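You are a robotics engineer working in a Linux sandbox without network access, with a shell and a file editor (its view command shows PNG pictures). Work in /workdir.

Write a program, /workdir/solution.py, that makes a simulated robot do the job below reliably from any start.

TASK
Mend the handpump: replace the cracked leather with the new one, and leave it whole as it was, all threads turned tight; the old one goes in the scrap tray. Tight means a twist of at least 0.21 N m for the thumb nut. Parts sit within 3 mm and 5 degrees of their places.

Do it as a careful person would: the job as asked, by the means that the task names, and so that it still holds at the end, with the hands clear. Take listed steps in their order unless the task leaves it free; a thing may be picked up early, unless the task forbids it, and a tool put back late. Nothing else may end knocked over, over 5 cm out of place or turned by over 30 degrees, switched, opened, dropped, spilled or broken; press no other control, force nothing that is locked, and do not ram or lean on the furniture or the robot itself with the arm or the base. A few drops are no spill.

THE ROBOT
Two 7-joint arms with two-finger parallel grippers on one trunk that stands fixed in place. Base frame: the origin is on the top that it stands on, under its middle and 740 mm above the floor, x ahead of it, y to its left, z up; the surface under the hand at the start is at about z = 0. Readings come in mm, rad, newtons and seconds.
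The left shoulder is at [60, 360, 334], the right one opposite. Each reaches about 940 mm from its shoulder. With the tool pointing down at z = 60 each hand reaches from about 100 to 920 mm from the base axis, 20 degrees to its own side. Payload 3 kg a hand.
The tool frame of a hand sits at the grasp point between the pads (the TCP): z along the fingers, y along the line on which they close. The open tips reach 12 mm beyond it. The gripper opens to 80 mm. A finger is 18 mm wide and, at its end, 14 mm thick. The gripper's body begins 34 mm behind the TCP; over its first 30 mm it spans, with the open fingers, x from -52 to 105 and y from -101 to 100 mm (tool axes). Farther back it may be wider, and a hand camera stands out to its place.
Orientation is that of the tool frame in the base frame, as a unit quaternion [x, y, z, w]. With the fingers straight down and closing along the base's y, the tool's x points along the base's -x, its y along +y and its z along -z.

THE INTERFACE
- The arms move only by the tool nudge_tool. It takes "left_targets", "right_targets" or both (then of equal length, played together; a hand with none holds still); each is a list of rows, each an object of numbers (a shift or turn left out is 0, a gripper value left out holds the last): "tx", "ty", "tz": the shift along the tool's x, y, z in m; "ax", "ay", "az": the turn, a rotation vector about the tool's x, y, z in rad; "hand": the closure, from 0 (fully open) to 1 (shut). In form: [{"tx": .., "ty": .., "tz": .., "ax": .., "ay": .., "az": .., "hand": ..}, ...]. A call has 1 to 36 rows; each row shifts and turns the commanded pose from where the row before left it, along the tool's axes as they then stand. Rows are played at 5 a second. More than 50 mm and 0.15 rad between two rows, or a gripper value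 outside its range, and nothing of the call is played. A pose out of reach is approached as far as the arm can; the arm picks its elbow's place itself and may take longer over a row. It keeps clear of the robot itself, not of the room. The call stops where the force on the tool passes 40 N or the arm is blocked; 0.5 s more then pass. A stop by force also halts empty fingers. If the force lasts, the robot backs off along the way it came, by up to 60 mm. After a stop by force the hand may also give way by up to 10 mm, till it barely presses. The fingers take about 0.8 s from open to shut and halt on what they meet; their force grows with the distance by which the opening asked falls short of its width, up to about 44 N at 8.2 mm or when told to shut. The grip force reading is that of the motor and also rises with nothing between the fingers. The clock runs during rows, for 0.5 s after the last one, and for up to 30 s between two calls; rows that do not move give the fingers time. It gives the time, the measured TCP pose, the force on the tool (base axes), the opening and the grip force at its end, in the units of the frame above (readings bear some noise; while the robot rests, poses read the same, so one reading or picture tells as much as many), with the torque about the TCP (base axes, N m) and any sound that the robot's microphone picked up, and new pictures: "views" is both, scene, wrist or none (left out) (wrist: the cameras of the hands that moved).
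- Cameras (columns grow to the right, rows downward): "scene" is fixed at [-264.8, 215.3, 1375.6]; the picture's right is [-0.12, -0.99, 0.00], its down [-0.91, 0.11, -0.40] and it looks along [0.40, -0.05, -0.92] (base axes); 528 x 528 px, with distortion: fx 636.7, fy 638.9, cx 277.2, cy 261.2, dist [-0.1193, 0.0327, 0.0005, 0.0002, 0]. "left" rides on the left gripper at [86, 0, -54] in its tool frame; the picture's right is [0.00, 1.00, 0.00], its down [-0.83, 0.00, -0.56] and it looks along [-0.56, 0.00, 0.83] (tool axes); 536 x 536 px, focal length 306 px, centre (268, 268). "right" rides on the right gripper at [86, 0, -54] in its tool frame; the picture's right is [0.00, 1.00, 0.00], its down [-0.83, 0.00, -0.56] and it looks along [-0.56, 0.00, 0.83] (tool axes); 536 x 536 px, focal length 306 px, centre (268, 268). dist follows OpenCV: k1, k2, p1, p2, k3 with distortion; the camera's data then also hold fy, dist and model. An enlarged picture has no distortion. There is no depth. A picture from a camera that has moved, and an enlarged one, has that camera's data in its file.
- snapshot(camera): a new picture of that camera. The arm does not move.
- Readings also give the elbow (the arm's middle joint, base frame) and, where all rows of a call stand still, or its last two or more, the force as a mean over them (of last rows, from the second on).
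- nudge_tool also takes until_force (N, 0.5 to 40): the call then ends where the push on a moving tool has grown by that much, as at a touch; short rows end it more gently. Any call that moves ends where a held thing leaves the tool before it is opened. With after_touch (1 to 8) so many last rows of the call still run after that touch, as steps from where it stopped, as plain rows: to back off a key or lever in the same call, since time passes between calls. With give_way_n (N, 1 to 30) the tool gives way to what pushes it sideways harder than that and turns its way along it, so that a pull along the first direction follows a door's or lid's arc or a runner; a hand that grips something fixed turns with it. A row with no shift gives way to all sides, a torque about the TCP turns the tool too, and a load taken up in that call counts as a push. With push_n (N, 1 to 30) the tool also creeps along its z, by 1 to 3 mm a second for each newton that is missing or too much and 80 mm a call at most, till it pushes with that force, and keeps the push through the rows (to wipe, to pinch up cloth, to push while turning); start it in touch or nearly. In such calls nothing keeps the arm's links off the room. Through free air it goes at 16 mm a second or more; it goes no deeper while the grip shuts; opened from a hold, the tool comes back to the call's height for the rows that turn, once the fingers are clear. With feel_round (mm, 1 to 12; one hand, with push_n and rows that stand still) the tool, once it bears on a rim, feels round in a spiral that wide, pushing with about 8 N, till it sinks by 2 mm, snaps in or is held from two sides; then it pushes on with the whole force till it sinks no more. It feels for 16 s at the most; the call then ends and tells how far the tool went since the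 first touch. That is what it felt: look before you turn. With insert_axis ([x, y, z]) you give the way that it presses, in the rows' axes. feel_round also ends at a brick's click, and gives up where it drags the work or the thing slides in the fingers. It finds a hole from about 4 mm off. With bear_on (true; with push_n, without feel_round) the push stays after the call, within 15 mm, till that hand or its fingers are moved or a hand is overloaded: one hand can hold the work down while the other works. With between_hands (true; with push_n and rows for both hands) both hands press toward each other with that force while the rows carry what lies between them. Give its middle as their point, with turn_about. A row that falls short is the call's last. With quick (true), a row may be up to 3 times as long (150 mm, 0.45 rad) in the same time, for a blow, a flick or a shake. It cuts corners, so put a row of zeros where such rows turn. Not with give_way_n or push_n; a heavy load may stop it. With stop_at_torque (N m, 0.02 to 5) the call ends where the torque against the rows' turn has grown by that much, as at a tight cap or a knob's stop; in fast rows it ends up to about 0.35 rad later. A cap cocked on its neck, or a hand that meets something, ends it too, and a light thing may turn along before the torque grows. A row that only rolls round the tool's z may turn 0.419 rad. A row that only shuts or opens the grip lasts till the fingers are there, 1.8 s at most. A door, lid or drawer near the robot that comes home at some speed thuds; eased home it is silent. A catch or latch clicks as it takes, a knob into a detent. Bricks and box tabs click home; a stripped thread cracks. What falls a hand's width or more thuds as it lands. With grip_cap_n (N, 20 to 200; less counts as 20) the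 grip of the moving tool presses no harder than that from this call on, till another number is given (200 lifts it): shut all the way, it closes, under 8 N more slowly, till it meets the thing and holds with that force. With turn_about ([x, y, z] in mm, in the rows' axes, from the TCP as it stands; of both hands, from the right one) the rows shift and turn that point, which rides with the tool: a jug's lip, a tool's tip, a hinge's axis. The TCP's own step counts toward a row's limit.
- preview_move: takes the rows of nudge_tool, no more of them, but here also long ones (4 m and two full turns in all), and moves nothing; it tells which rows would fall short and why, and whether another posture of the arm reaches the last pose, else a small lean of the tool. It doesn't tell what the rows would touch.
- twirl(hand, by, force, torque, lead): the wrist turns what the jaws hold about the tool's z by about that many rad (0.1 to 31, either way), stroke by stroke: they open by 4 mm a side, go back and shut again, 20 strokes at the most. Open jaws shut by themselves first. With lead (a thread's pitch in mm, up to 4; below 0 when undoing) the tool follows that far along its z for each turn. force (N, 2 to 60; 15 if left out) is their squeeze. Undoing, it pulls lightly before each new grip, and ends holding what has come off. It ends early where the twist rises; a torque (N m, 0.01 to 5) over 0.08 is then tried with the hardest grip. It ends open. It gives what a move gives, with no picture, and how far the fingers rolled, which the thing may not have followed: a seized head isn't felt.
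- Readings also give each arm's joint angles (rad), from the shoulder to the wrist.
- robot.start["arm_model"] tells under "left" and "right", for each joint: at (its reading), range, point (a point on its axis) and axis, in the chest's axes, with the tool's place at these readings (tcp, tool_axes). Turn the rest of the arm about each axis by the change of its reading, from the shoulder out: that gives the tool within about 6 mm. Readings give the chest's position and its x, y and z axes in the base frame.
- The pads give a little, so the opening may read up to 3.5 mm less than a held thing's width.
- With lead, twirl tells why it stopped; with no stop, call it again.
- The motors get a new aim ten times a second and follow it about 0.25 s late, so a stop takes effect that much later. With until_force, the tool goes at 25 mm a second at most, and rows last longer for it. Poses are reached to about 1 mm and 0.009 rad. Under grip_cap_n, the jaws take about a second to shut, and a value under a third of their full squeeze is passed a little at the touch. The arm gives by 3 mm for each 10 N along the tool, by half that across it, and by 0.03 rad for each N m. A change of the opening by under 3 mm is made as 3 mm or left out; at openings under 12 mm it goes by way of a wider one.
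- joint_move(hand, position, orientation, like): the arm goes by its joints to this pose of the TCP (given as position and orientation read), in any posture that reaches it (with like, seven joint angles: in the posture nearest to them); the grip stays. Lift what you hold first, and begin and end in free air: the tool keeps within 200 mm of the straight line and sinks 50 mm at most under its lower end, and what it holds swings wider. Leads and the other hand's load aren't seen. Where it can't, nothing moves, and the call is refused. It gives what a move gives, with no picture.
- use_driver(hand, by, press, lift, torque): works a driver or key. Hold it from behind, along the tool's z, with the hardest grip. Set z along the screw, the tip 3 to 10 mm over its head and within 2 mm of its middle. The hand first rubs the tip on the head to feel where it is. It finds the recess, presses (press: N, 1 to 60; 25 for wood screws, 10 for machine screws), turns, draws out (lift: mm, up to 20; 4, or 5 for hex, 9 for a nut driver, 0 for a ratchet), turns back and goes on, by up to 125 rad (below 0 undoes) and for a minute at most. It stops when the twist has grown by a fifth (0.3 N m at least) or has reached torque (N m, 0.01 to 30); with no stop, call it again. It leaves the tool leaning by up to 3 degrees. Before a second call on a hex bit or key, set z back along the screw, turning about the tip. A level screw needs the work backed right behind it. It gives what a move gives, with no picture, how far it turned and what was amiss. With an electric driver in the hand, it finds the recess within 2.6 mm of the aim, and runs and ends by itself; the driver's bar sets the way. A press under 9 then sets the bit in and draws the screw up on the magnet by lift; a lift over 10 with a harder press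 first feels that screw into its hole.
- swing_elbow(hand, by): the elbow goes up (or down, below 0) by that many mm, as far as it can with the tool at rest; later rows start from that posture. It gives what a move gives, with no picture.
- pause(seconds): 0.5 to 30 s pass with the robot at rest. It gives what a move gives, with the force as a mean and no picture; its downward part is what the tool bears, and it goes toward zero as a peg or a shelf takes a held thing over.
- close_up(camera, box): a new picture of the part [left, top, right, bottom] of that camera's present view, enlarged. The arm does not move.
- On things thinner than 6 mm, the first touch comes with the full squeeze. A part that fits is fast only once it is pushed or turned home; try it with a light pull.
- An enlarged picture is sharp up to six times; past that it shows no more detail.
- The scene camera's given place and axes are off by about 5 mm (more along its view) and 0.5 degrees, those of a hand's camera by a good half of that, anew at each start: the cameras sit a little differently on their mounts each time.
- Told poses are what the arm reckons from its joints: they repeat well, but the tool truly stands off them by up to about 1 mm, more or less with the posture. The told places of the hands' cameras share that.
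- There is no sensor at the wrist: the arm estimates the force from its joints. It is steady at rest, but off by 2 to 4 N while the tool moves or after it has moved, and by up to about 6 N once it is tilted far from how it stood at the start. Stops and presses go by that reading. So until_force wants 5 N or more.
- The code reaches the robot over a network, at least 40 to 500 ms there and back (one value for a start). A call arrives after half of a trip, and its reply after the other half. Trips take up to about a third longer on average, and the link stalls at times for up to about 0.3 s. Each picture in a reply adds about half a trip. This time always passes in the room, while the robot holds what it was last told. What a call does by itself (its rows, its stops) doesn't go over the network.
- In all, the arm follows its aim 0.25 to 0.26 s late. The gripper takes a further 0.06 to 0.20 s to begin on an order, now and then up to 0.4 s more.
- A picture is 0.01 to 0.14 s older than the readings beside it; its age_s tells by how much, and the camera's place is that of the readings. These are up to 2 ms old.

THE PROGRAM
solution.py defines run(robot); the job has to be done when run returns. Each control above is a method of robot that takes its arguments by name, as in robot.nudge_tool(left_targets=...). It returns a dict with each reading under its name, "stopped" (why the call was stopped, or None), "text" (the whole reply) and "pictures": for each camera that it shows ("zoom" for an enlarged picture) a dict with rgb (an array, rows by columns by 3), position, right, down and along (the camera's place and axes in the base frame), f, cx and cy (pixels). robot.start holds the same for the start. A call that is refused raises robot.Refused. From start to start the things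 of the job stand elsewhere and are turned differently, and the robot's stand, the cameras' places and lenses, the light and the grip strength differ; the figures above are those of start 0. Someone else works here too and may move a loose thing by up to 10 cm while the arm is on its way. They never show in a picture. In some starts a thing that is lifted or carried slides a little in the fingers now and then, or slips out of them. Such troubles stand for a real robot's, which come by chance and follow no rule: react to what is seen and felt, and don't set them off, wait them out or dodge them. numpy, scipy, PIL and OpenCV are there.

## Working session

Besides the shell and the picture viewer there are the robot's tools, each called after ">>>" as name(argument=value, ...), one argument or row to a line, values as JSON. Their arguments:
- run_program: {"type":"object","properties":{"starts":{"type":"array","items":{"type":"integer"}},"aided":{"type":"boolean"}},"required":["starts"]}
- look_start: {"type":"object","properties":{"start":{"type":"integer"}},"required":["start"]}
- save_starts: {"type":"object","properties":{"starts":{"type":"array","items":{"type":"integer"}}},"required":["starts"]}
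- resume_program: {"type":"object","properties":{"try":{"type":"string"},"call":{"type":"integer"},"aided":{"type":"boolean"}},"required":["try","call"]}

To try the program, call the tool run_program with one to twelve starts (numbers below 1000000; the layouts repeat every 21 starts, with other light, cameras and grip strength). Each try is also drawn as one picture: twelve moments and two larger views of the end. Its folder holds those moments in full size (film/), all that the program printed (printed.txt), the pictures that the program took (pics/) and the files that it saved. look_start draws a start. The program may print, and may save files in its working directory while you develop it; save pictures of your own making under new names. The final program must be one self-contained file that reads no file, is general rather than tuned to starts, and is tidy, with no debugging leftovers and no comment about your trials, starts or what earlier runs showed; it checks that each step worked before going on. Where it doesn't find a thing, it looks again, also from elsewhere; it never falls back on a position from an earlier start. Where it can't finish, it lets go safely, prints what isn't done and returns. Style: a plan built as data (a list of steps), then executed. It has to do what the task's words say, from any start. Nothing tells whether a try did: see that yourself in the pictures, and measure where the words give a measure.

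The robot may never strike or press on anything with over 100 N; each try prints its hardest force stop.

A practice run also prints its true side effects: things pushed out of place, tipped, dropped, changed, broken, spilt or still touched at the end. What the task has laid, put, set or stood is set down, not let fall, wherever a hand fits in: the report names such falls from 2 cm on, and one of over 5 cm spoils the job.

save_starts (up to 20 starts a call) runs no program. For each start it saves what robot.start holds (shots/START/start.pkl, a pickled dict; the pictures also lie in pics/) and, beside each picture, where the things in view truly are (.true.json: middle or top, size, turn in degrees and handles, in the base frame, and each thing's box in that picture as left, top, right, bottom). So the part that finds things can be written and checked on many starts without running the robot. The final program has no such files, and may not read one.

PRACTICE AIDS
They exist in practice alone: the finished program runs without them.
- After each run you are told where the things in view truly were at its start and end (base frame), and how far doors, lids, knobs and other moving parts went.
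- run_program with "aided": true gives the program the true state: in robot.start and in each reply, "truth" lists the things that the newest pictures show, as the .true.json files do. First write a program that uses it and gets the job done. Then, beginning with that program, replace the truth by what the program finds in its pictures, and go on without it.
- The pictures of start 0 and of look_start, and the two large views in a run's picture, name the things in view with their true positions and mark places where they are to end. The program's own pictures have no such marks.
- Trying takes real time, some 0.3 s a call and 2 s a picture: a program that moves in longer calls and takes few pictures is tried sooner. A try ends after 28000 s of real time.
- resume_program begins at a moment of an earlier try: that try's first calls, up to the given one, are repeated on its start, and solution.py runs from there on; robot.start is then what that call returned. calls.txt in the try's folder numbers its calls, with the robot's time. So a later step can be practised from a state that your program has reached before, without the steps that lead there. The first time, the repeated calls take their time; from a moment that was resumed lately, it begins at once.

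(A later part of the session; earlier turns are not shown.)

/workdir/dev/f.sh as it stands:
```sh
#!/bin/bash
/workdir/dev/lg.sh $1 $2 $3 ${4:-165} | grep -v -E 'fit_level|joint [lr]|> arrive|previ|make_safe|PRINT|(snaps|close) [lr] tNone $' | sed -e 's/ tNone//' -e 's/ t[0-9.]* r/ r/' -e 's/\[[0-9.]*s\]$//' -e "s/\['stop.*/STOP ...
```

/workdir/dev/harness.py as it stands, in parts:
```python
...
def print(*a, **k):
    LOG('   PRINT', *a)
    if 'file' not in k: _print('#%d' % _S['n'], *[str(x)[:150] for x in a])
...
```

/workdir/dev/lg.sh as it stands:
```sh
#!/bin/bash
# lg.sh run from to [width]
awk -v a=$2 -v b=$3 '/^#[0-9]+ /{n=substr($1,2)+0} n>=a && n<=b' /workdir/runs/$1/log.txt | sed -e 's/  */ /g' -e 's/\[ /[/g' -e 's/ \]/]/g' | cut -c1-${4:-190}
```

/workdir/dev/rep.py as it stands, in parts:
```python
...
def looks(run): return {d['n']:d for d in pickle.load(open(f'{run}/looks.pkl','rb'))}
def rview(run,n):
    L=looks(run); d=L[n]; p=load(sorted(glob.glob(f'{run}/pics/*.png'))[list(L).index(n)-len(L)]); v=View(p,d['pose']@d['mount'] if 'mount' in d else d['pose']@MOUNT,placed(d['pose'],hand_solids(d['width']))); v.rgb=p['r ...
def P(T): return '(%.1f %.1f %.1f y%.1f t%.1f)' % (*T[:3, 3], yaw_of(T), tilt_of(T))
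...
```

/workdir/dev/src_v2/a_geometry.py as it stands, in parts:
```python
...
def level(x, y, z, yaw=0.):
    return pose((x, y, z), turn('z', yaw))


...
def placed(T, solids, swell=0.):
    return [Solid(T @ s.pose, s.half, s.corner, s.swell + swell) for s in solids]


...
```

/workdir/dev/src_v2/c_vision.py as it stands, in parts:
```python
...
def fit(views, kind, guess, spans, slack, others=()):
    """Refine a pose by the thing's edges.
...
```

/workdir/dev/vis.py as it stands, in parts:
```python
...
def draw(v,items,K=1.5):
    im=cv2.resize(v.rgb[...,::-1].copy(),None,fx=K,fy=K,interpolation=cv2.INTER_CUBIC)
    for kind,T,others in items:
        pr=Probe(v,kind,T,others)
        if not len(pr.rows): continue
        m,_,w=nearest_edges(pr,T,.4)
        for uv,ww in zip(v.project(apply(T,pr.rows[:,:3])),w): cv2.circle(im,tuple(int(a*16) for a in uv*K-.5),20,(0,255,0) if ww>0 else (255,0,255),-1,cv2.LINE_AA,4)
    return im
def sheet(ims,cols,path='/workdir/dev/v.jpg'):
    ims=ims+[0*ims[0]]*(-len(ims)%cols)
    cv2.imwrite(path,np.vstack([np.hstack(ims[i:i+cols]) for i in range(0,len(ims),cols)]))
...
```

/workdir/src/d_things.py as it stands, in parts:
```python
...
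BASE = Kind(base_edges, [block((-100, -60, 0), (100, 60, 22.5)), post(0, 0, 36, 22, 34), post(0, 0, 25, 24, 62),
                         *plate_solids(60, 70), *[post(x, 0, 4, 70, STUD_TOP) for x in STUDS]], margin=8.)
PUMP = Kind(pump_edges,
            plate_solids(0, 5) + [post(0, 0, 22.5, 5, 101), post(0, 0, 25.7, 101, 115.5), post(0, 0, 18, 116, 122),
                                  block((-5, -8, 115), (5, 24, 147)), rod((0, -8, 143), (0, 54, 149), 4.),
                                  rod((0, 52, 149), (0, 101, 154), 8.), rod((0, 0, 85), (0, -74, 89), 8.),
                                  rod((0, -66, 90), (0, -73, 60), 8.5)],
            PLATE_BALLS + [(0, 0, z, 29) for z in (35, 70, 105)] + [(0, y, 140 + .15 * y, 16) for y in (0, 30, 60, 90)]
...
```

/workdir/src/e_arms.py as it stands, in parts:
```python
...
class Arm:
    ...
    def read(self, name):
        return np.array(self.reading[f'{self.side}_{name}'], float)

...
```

View /workdir/dev/v.jpg

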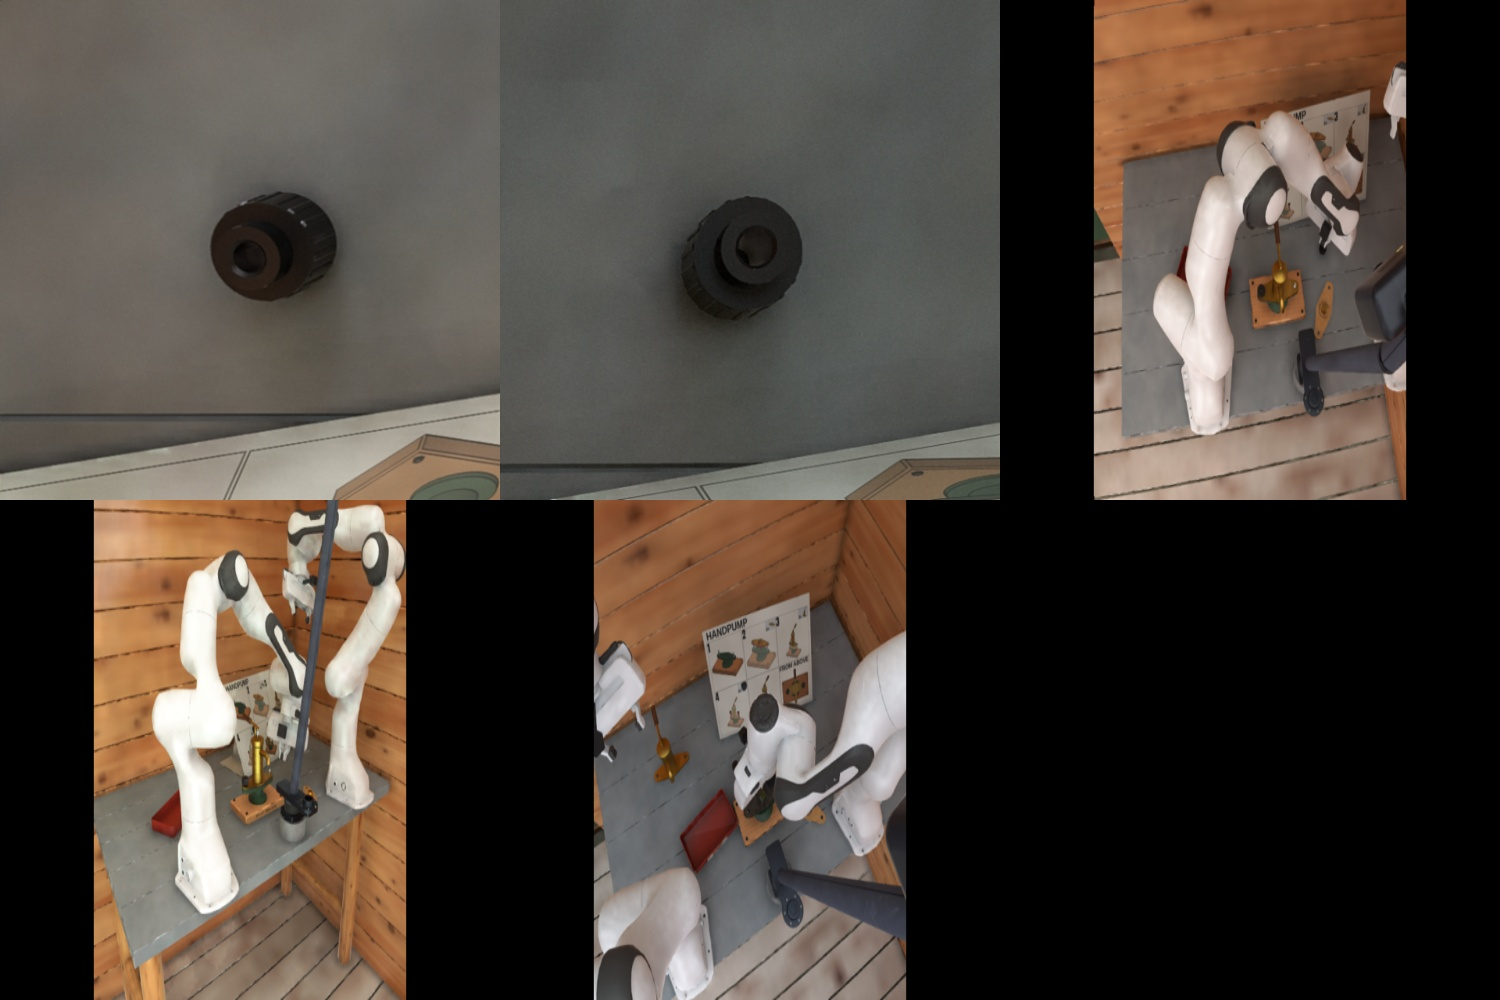

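```bash
cd /workdir && dev/f.sh 023_start9 244 290 200 | cut -c1-175; echo; grep -E "thread_on|=== step|start_route|examine . pump" runs/023_start15/log.txt | sed -n '/step 8/,/step 9/p' | cut -c1-170
```

```text
#244 nudge l r10 [186.3 29.1 95.6 -85.35 -8.53] e[0.1 0.34 0.7] lag0.01 F[1.7 -0.2 0.2] Tz-0.07 w18.5 g45 
 > thread_on left new leather End[186.09 30.06 89.2 -89.53 -0.] -> None 
#245 nudge l r2 [186.4 29.2 95.6 -85.35 -8.53] e[0.2 0.44 0.7] lag0.01 F[1.7 -0.2 0.9] Tz-0.05 w44.5 g0 
#246 nudge l r5 [185.8 39.1 165. -85.48 -8.42] e[0.42 0.21 0.84] lag-0.11 F[0.1 -0.7 -0.9] Tz-0.10 w44.5 g0 
#251 snaps l new lea[186 29 81] y-91 t0 
 > examine . new leather (186.1 30.1 70.0 y-89.5 t0.0) -> (186.9 33.9 70.0 y-90.5 t0.0) share 0.77 n 55 
=== step 8 ('pump',) after call 254
#257 nudge l r1 [297.6 301.9 473. -179.8 -30.79] e[-0.14 0.11 -0.] lag0.04 F[0.3 1.6 2.3] Tz-0.06 w76.5 g0 
 > start_route pump (186.1 30.1 74.0 y-89.5 t0.0) . -> left End[449.87 359.59 109. 60. -55.] End[186.09 30.06 183. 90.47 -55.] 
 > examine . pump (449.9 359.6 0.0 y-120.0 t0.0) -> (451.3 361.8 0.0 y-117.7 t0.0) share 0.74 n 89 
#262 nudge l r1 [430.6 322.4 140.5 62.26 -54.81] e[0.19 0.52 -0.01] lag-0.05 F[-0.8 -1.5 3.4] Tz0.07 w76.5 g0 
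#263 nudge l r11 [450.1 361.1 111.5 62.76 -55.02] e[-1.24 -0.68 2.53] lag0.44 F[-3.5 -5.9 12.] Tz0.49 w76.5 g1 
 > reach_for left pump (449.9 359.6 0.0 y-120.0 t0.0) [449.87 359.59 109. 60. -55.] -> (-90.7 2.4 64.9 y-179.2 t125.0) 
#264 nudge l r2 [451.7 361.5 110.7 62.37 -55.17] e[0.36 -0.28 1.73] lag0.05 F[1.1 -3. 10.1] Tz0.30 w52.0 g45 
#265 nudge l r9 [450.9 361.6 135.9 62.49 -55.15] e[-0.43 -0.16 -0.06] lag0.17 F[0.3 -1.7 -5.8] Tz0.27 w52.0 g45 
#266 nudge l r1 [449.7 359.9 142.2 60.2 -54.81] e[-0.16 0.29 0.16] lag0.20 F[-0.6 0.2 -4.7] Tz0.03 w52.0 g44 
#267 nudge l r28 [185.8 30.1 224.9 90.4 -54.98] e[-0.28 0. -0.08] lag-0.07 F[-0.1 -0.8 -3.3] Tz0.09 w52.0 g45 
#268 close l brass p[198 32 198] y-92 t3 
 fit see_held 1 (185.7 31.9 228.3 y85.1 t2.1) share 0.80 n 55 moved [0.66 0.84 5.92] err [0.07 0.09 0.23 0.17 0.09 0.25]
 > see_held left pump (-90.7 2.4 64.9 y-179.2 t125.0) . -> (-86.3 3.3 60.7 y-169.7 t124.1) abs (189.3 30.3 119.4 y-95.4 t2.1) 
#269 nudge l r3 [182.9 27.8 205.4 96.27 -55.63] e[-0.17 -0.1 -0.09] lag-0.04 F[1.9 -0.9 -2.6] Tz0.19 w52.0 g45 
#270 snaps l brass p[195 32 179] y-86 t3 
 fit sight_over_studs 1 (187.6 29.9 0.4 y-89.6 t0.0) share 0.90 n 45 moved [0.2 1.55 0.45] err [0.2 0.15 0.26 0.01 0.01 0.1]
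 fit sight_over_studs 1 (188.5 36.3 -0.0 y-89.8 t0.0) share 0.78 n 25 moved [-6.19 2.5 -0.] err [0.2 0.21 0.3 0.01 0.01 0.18]
 fit see_held 2 (181.0 29.5 208.6 y99.1 t3.3) share 0.90 n 64 moved [0.12 1.57 -0.15] err [0.06 0.09 0.2 0.1 0.07 0.12]
 > see_held left pump (-86.3 3.3 60.7 y-169.7 t124.1) . -> (-86.1 4.3 61.1 y-174.7 t124.3) abs (187.2 30.1 99.8 y-86.7 t3.3) 
#272 nudge l r2 [181.8 27.4 204.4 93.48 -55.67] e[-0.06 -0.47 -0.18] lag-0.01 F[1.3 -1.5 -3.9] Tz0.27 w52.0 g44 
#273 nudge l r15 [181.8 27.5 203.2 93.48 -55.67] e[-0.07 -0.35 28.64] lag-0.01 F[1.3 -0.6 -3.5] Tz0.22 w52.0 g44 STOP
#274 nudge l r15 [182.3 28.1 202.1 93.41 -55.82] e[0.4 0.27 27.47] lag-0.08 F[0.6 1.2 -0.5] Tz0.09 w52.0 g45 STOP
#275 nudge l r1 [181.8 27.4 205.5 93.41 -55.67] e[-0.1 -0.42 -0.12] lag-0.08 F[1. -1.2 -4.8] Tz0.12 w52.0 g44 
#276 nudge l r1 [181.9 27.5 205.4 93.49 -55.68] e[0. -0.32 -0.22] lag-0.00 F[1. -1.3 -4.8] Tz0.13 w52.0 g45 
#277 snaps l brass p[193 30 179] y-89 t3 
 fit sight_over_studs 1 (187.8 29.5 0.2 y-89.8 t0.0) share 0.82 n 40 moved [0.61 1.72 0.21] err [0.21 0.15 0.26 0.01 0.01 0.1]
 fit sight_over_studs 1 (188.7 36.3 -0.0 y-89.9 t0.0) share 0.70 n 31 moved [-6.17 2.67 -0.01] err [0.2 0.12 0.3 0.01 0.01 0.12]
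 fit see_held 2 (180.0 29.7 208.4 y94.0 t3.0) share 0.81 n 61 moved [0.46 0.14 -0.23] err [0.06 0.09 0.19 0.09 0.09 0.12]
 > see_held left pump (-86.1 4.3 61.1 y-174.7 t124.3) . -> (-87.8 3.7 59.1 y-175.4 t122.7) abs (185.0 27.0 99.6 y-89.0 t3.0) 
#279 nudge l r2 [182.9 27.5 205. 92.97 -57.12] e[0.38 -0.01 0.23] lag0.02 F[0.3 -1.6 -4.] Tz0.08 w52.0 g44 
#280 nudge l r15 [182.4 28.3 201.8 93.12 -57.3] e[-0.12 0.77 26.99] lag0.16 F[0.6 1.4 -1.7] Tz0.27 w52.0 g45 STOP
#281 nudge l r14 [182.1 28.9 201.5 93.01 -57.41] e[-0.37 1.34 26.69] lag0.06 F[0.3 2.1 -0.9] Tz0.17 w52.0 g44 STOP
#282 nudge l r2 [182.3 27.5 205.4 92.97 -57.12] e[-0.18 -0.05 -0.37] lag0.02 F[0.1 -0.9 -4.3] Tz-0.07 w52.0 g44 
#283 nudge l r1 [182.3 27.6 205.3 92.94 -57.23] e[-0.18 0.05 -0.47] lag-0.01 F[0.2 -1. -4.2] Tz-0.05 w52.0 g45 
#284 snaps l brass p[194 30 179] y-89 t3 
 fit sight_over_studs 1 (188.2 31.7 -0.0 y-89.9 t0.0) share 0.70 n 31 moved [-1.59 2.1 -0.04] err [0.23 0.2 0.29 0.01 0.01 0.13]
 fit sight_over_studs 1 (188.8 36.2 -0.0 y-90.0 t0.0) share 0.71 n 29 moved [-6.15 2.72 -0.03] err [0.22 0.13 0.3 0.01 0.01 0.13]
 fit see_held 2 (179.9 27.5 209.4 y93.4 t3.3) share 0.81 n 56 moved [-2.23 0.59 1.08] err [0.07 0.09 0.2 0.1 0.08 0.12]
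 > see_held left pump (-87.8 3.7 59.1 y-175.4 t122.7) . -> (-89.7 3.2 54.0 y-176.1 t121.0) abs (185.4 24.6 100.6 y-89.1 t3.3) 
#286 nudge l r2 [182.8 31.3 204.2 92.42 -58.89] e[-0.08 0.03 0.45] lag-0.07 F[1.1 -0.8 -3.6] Tz0.35 w52.0 g44 
#287 nudge l r15 [182.7 31.7 202.9 92.46 -58.97] e[-0.18 0.4 29.16] lag-0.03 F[1. 0.3 -0.8] Tz0.23 w52.0 g45 STOP
#288 nudge l r15 [182.6 31.2 202.9 92.46 -58.97] e[-0.31 -0.01 29.15] lag-0.03 F[0.7 -1.4 -2.5] Tz0.26 w52.0 g44 STOP
#289 nudge l r1 [182.5 31.9 204.7 92.46 -58.97] e[-0.4 0.6 -0.03] lag-0.03 F[0.9 -1.7 -4.5] Tz0.14 w52.0 g44 
#290 nudge l r1 [183.6 29.8 204.5 92.42 -58.89] e[0.64 -0.11 -0.25] lag-0.07 F[0.3 -0.5 -4.3] Tz0.18 w52.0 g44 

=== step 8 ('pump',) after call 300
   > start_route pump (136.0 80.0 74.0 y-90.1 t0.0) . -> left End[449.85 420.43 109.    75.   -55.  ] End[135.98  80.04 183.    74.92 -55.  ] [5.4s]
   > examine . pump (449.9 420.4 0.0 y-90.0 t0.0) -> (450.8 421.4 0.0 y-89.5 t0.0) share 0.74 n 90 [0.1s]
   > thread_on left pump End[135.98  80.04 183.    74.92 -55.  ] -> None [0.3s]
   > examine . pump (136.0 80.0 74.0 y-90.1 t0.0) -> (136.9 88.7 74.0 y-91.0 t0.0) share 0.86 n 108 [0.2s]
=== step 8 ('pump',) after call 329
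=== step 8 () after call 329
   > examine . pump (137.5 89.4 74.0 y-91.0 t0.0) -> (136.9 88.7 74.0 y-91.0 t0.0) share 0.87 n 107 [0.2s]
   > examine . pump (137.5 89.4 74.0 y-91.0 t0.0) -> (136.9 88.7 74.0 y-91.0 t0.0) share 0.90 n 110 [0.2s]
   > examine . pump (140.9 93.2 95.0 y-90.6 t0.0) -> (140.3 95.0 95.0 y-89.8 t0.0) share 0.46 n 66 [0.2s]
   > start_route pump (136.0 80.0 74.0 y-90.1 t0.0) . -> right End[136.91  88.68 183.    73.99 -48.  ] End[135.98  80.04 183.    74.92 -48.  ] [2.8s]
   > examine . pump (136.9 88.7 74.0 y-91.0 t0.0) -> (135.7 80.8 74.0 y-90.5 t0.0) share 0.76 n 77 [0.1s]
   > thread_on right pump End[135.98  80.04 183.    74.92 -48.  ] -> None [0.3s]
   > examine . pump (136.0 80.0 74.0 y-90.1 t0.0) -> (136.5 88.8 74.0 y-90.4 t0.0) share 0.81 n 102 [0.2s]
=== step 8 ('pump',) after call 373
=== step 8 () after call 373
   > examine . pump (137.0 89.6 74.0 y-90.6 t0.0) -> (136.4 88.8 74.0 y-90.4 t0.0) share 0.85 n 106 [0.2s]
   > examine . pump (137.0 89.6 74.0 y-90.6 t0.0) -> (136.4 88.8 74.0 y-90.4 t0.0) share 0.87 n 108 [0.2s]
   > examine . pump (140.8 92.4 95.0 y-89.3 t0.0) -> (141.5 94.2 95.0 y-89.6 t0.0) share 0.40 n 57 [0.2s]
   > start_route pump (136.0 80.0 74.0 y-90.1 t0.0) . -> left End[ 136.39   88.79  183.   -105.38   55.  ] End[ 135.98   80.04  183.   -105.08   55.  ] [9.2s]
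   > examine . pump (136.4 88.8 74.0 y-90.4 t0.0) -> (135.8 80.9 74.0 y-90.7 t0.0) share 0.57 n 54 [0.1s]
   > thread_on left pump End[ 135.98   80.04  183.   -105.08   55.  ] -> None [0.3s]
   > examine . pump (136.0 80.0 74.0 y-90.1 t0.0) -> (135.2 85.4 74.0 y-90.8 t0.0) share 0.90 n 106 [0.2s]
=== step 9 ('left nut',) after call 409
```

```bash
cd /workdir && cat > dev/t25.py <<'E'
exec(open('/workdir/dev/rep.py').read())
ims=[]
run='runs/023_start9'
for n,T in ((270,level(187.2,30.1,99.8,-86.7)),(284,level(185.4,24.6,100.6,-89.1))):
  for k in (0,1):
    v=rview(run,n+k); d=v.d; own=looks(run)[n]
    f=fit([v],PUMP,T,(5,5,0,0,0,3),(3,3,1,3,3,2)); b=fit([v],BASE,d['at']['base'],(8,8,0,0,0,0),(4,4,.3,.01,.01,.5),placed(f.pose,PUMP.solids))
    print(n+k,P(f.pose),f.share,f.count,'base',P(b.pose),b.share,b.count)
    ims.append(draw(v,[(PUMP,f.pose,[]),(BASE,b.pose,placed(f.pose,PUMP.solids))],1.5))
sheet(ims,2)
E
OMP_NUM_THREADS=1 python3 dev/t25.py
```

```text
270 (186.2 29.9 100.0 y-89.3 t1.9) 0.8529411764705882 58 base (187.5 29.9 0.3 y-89.5 t0.0) 0.8723404255319149 41
271 (189.5 32.5 99.9 y-87.4 t1.0) 0.104 13 base (188.7 36.3 -0.0 y-89.9 t0.0) 0.3595505617977528 32
284 (183.5 28.6 100.0 y-88.4 t0.9) 0.5909090909090909 39 base (187.9 31.9 0.1 y-89.8 t0.0) 0.8181818181818182 36
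285 (191.8 26.0 100.6 y-88.6 t2.4) 0.136 17 base (188.7 36.2 -0.1 y-89.9 t0.0) 0.37777777777777777 34
```

View /workdir/dev/v.jpg

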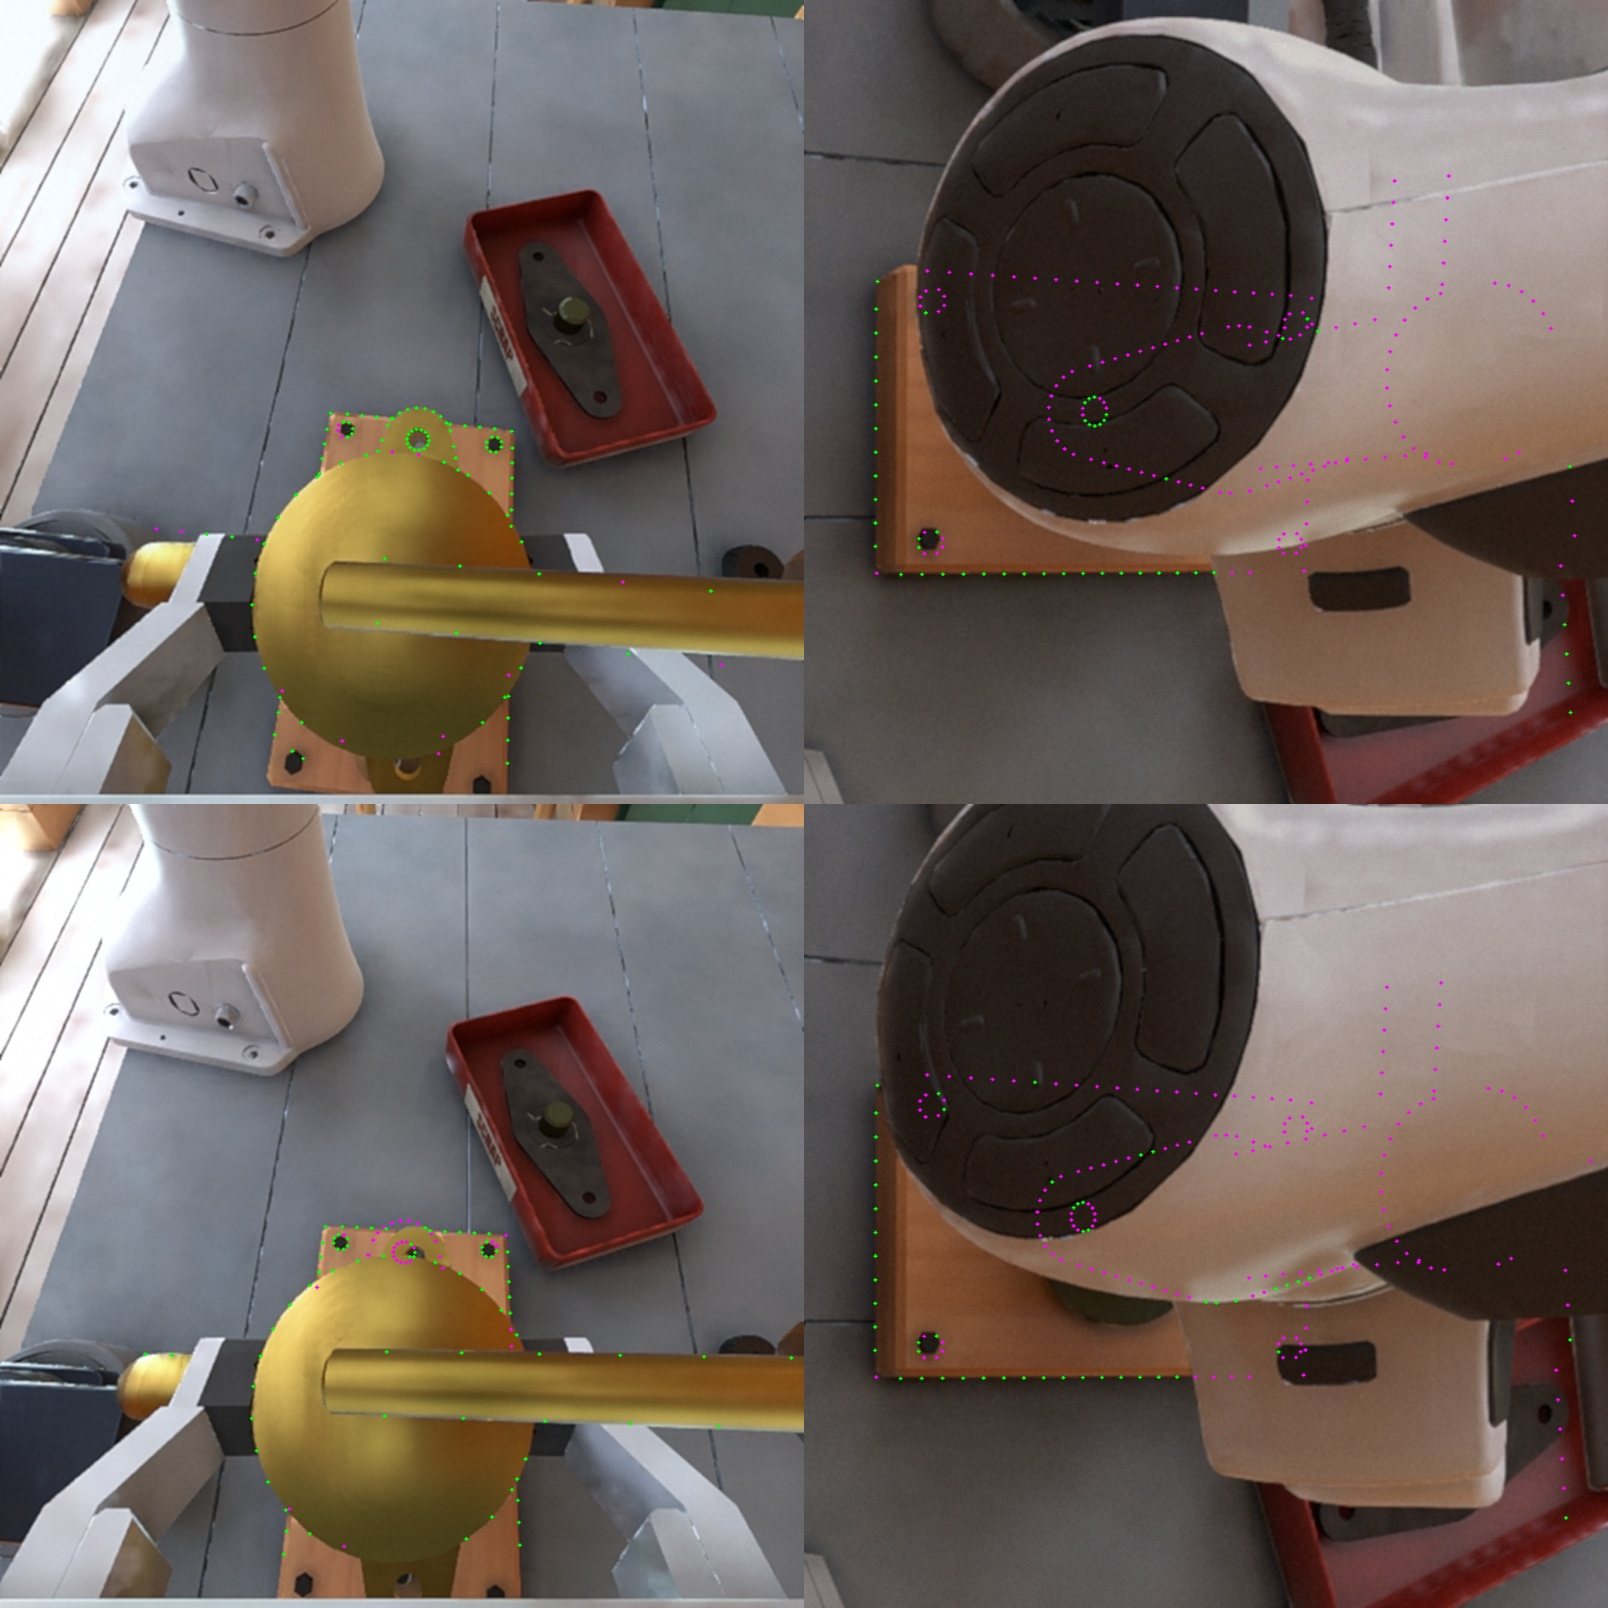

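```bash
cd /workdir && dev/f.sh 023_start19 604 613 200; dev/f.sh 023_start19 252 262 200;  dev/f.sh 023_start1 630 644 200; grep -E "^#(63[3-6]|64[0-2]) " runs/023_start1/log.txt | cut -c1-170; cat dev/t5.py
```

```text
 > start_route right nut (186.0 -131.9 86.5 y-90.0 t0.0) . -> left End[188.55 -126.83 104. -90.01 25.] End[185.97 -131.93 104. -90.01 25.] 
 > examine . right nut (188.5 -126.8 86.5 y-90.0 t0.0) -> (184.8 -129.1 86.5 y-90.0 t0.0) share 0.85 n 55 
#607 nudge l r1 [188.6 -149.8 153.2 -90.1 25.07] e[0.06 0.28 -0.65] lag-0.08 F[-0.4 2.3 -2.5] Tz0.13 w39.6 g0 
#608 nudge l r11 [188.7 -127.2 103.6 -90.1 25.07] e[0.15 -0.37 -0.4] lag-0.08 F[2.6 1.6 -1.4] Tz0.24 w39.6 g0 
 > reach_for left right nut (188.5 -126.8 86.5 y-90.0 t0.0) [188.55 -126.83 104. -90.01 25.] -> (6.9 0.2 15.6 y-0.1 t154.9) 
#609 nudge l r2 [186. -127.5 104. -90.35 25.01] e[-2.55 -0.67 0.] lag-0.34 F[-3.3 1.3 -1.2] Tz0.19 w27.4 g36 
#610 nudge l r9 [186.4 -127.4 104.3 -90.24 24.99] e[-2.15 -0.54 -26.72] lag-0.22 F[-1. 0.3 -1.6] Tz0.14 w27.4 g35 STOP
#611 nudge l r7 [186.4 -127.4 103.9 -90.24 24.99] e[0.05 0.01 12.78] lag-0.00 F[-1. 0.9 -1.4] Tz0.19 w27.4 g36 STOP
#612 nudge l r7 [186.4 -127.4 103.9 -90.08 24.99] e[-0.02 -0.07 12.82] lag0.16 F[-1.1 0.6 -1.4] Tz0.16 w27.4 g35 STOP
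 > set_aside left right nut -> None 
#613 nudge l r2 [188.6 -127.6 103.9 -90.08 24.99] e[0.18 -0.73 0.35] lag0.16 F[1.1 1.8 -1.8] Tz0.15 w40.3 g0 
 > start_route new leather (185.9 -69.9 70.0 y-89.9 t0.0) . -> left End[227.74 -300.09 19.2 -26.53 -0.] End[185.9 -69.87 89.2 90.06 0.] 
 > examine . new leather (227.7 -300.1 -0.0 y153.5 t0.0) -> (224.5 -303.8 0.0 y153.5 t0.0) share 0.94 n 93 
#257 nudge l r1 [224.7 -303.6 74.8 -26.6 -0.11] e[0.13 0.16 0.6] lag-0.08 F[0.3 1.8 -0.6] Tz-0.11 w44.0 g0 
#258 nudge l r11 [225.1 -303.6 44. -26.6 -0.11] e[0.53 0.16 24.8] lag-0.08 F[0.6 1.8 -0.5] Tz-0.01 w44.0 g0 ["left hand out of reach, approached as far as the arm can: row 7 (row 7: the arm wou
 !! reach_for left new leather (227.7 -300.1 -0.0 y153.5 t0.0) [227.74 -300.09 19.2 -26.53 -0.] -> the left arm stopped: out of reach
#259 nudge l r2 [225. -303.7 44.1 -26.6 -0.22] e[-0.1 -0.1 0.1] lag0.00 F[0.6 1.7 -0.5] Tz-0.01 w52.2 g0 
#260 nudge l r5 [224. -304.3 113.8 -26.6 -0.11] e[-0.98 -0.76 -0.2] lag0.00 F[2.1 2.1 -1.5] Tz0.04 w52.2 g0 
 > examine . left nut (186.0 -8.2 79.0 y89.8 t0.0) -> (185.7 -7.5 79.0 y89.8 t0.0) share 0.76 n 50 
=== step 11 ('right nut',) after call 630
#633 nudge l r1 [297.8 301.4 472.3 -179.78 -31.11] e[0.01 -0.45 -0.52] lag-0.02 F[-0.3 -0.2 0.5] Tz0.03 w39.8 g0 
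#640 nudge r r1 [297.8 -301.9 472.7 179.96 -31.05] e[0.07 -0.06 -0.24] lag0.18 F[0. -0.2 -1.1] Tz-0.13 w40.2 g0 STOP
#633 nudge l t1575.0 r1 [ 297.8   301.4   472.3  -179.78  -31.11] e[ 0.01 -0.45 -0.52] lag-0.02 F[-0.3 -0.2  0.5] Tz0.03 w39.8 g0 
#634 joint l t1579.6 r0 [443.2  170.8  381.3   89.64 -20.03] F[-1.4 -0.4 -0.2] Tz-0.14 w39.8 g0 
#635 joint l t1582.3 r0 [456.9  -61.6  206.3  -19.98  20.33] F[-2.  -0.6  1.7] Tz-0.13 w39.8 g0 
#636 joint l t1584.2 r0 [ 406.1  -159.3   127.1   -59.32   26.76] F[-2.7 -1.5  0.3] Tz-0.44 w39.8 g0 ['stops so far: 1, the hardest at 40 N', 'stopped (left hand): the fo
#640 nudge r t1592.6 r1 [ 297.8  -301.9   472.7   179.96  -31.05] e[ 0.07 -0.06 -0.24] lag0.18 F[ 0.  -0.2 -1.1] Tz-0.13 w40.2 g0 ['stops so far: 1, the hardest at 40 N']
#641 joint r t1594.6 r0 [ 362.4  -252.    284.2   155.09  -53.68] F[ 0.5 -1.7  0.1] Tz-0.06 w40.2 g0 ['stops so far: 1, the hardest at 40 N']
#642 joint r t1596.3 r0 [ 347.4  -245.9   161.4   141.28  -60.8 ] F[-0.1 -1.4 -0.7] Tz-0.09 w40.2 g0 ['stops so far: 2, the hardest at 40 N', 'stopped (right hand): the f
exec(open('/workdir/dev/rep.py').read())
class FakeArm:
    def __init__(s,st,side): s.side=side; s.chain=Chain(st,side); s.joints=REST.copy(); s.width=80.
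def fake(i):
    st=pickle.load(open(f'shots/{i}/start.pkl','rb')); Ly=layout(i); B=Ly['base']
    j=Scene.__new__(Job); j.arms=[FakeArm(st,s) for s in SIDES]; j.random=np.random.default_rng(SEED); j.lost=set(); j.variety=0.; j.turns={}
    j.at={'base':B,'tray':Ly['tray'],'leaflet':Ly['leaflet'],'new leather':Ly['new']}
    for n in ('pump','cracked leather','right nut','left nut'): j.at[n]=B@SEATS[n]
    return j
import os; SEED=int(os.environ.get('SEED',0))
def plan(j,name,near,fars):
    kind,hold=THINGS[name]; out=[]; ns=[]
    for lw in LEEWAYS:
      for arm in j.arms:
        r0,tk=j.takings(arm,name,hold,near,lw); r=best_route(arm,r0,tk,name,near,fars); ns.append(len(tk))
        if r: out.append((r,j.room(arm,hold.opening),ns))
      if out: break
    return min(out,key=lambda r:r[0].cost) if out else (None,None,ns)
def pathlen(room,q):
    try: return len(room.path(REST,q))
    except Trouble: return 'NOPATH'
if __name__=='__main__':
  for i in map(int,sys.argv[1:]):
    j=fake(i); at=j.at; B=at['base']
    print('---',i,B[:2,3],at['new leather'][:2,3])
    for name in ('right nut','left nut'):
        o=[]
        for arm in j.arms:
            r1=j.room(arm,40.); tk=takings(j.room(arm,40.,name),r1,NUT_TURNING,at[name],0)
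            o.append('%s n%d'%(arm.side[0],len(tk))+(' c%.1f %s p%s'%(tk[0][0],tk[0][1][:3],pathlen(r1,tk[0][2])) if tk else ''))
        print('turn',name[0],' | '.join(o))
    for name,back in (('right nut',0),('left nut',0),('pump',0),('cracked leather',0),('new leather',1),('pump',1),('left nut',1),('right nut',1)):
        t=time.time(); kind=THINGS[name][0]; near=pose(UP*THREAD*(kind is NUT))@B@SEATS[name]
        if back: fars=[(at[name]@level(0,0,0,y),0) for y in (range(0,360,10) if kind is NUT else [0])]
        elif name=='cracked leather': fars=[(at['tray']@level(0,0,4,y),0) for y in (0,180)]
        else: fars=free_spots(kind,j.screens(),near)
        r,room,n=plan(j,name,near,fars)
        if r is None and back:
            r,room,n=plan(j,name,at[name],free_spots(kind,j.screens(),B@level(0,160,0)))
            print('  relay',n,r and (r.arm.side,r.cost,r.near.grip[3:],P(r.far.pose)))
            if r:
                at[name]=r.far.pose; r,room,n=plan(j,name,near,[(at[name],0)])
        if r is None: print(name,back,'NO ROUTE',n); continue
        t1=time.time(); p=pathlen(room,r.near.posture),pathlen(room,r.far.posture)
        print('%-7s'%name[:7],back,r.arm.side[0],'c%.1f'%r.cost,n,r.near.grip[3:].round(),'far',r.far.grip[[0,1,3]].round(),'path',*p,'t %.0f %.0f'%(t1-t,time.time()-t1))
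        at[name]=near if back else r.far.pose
```

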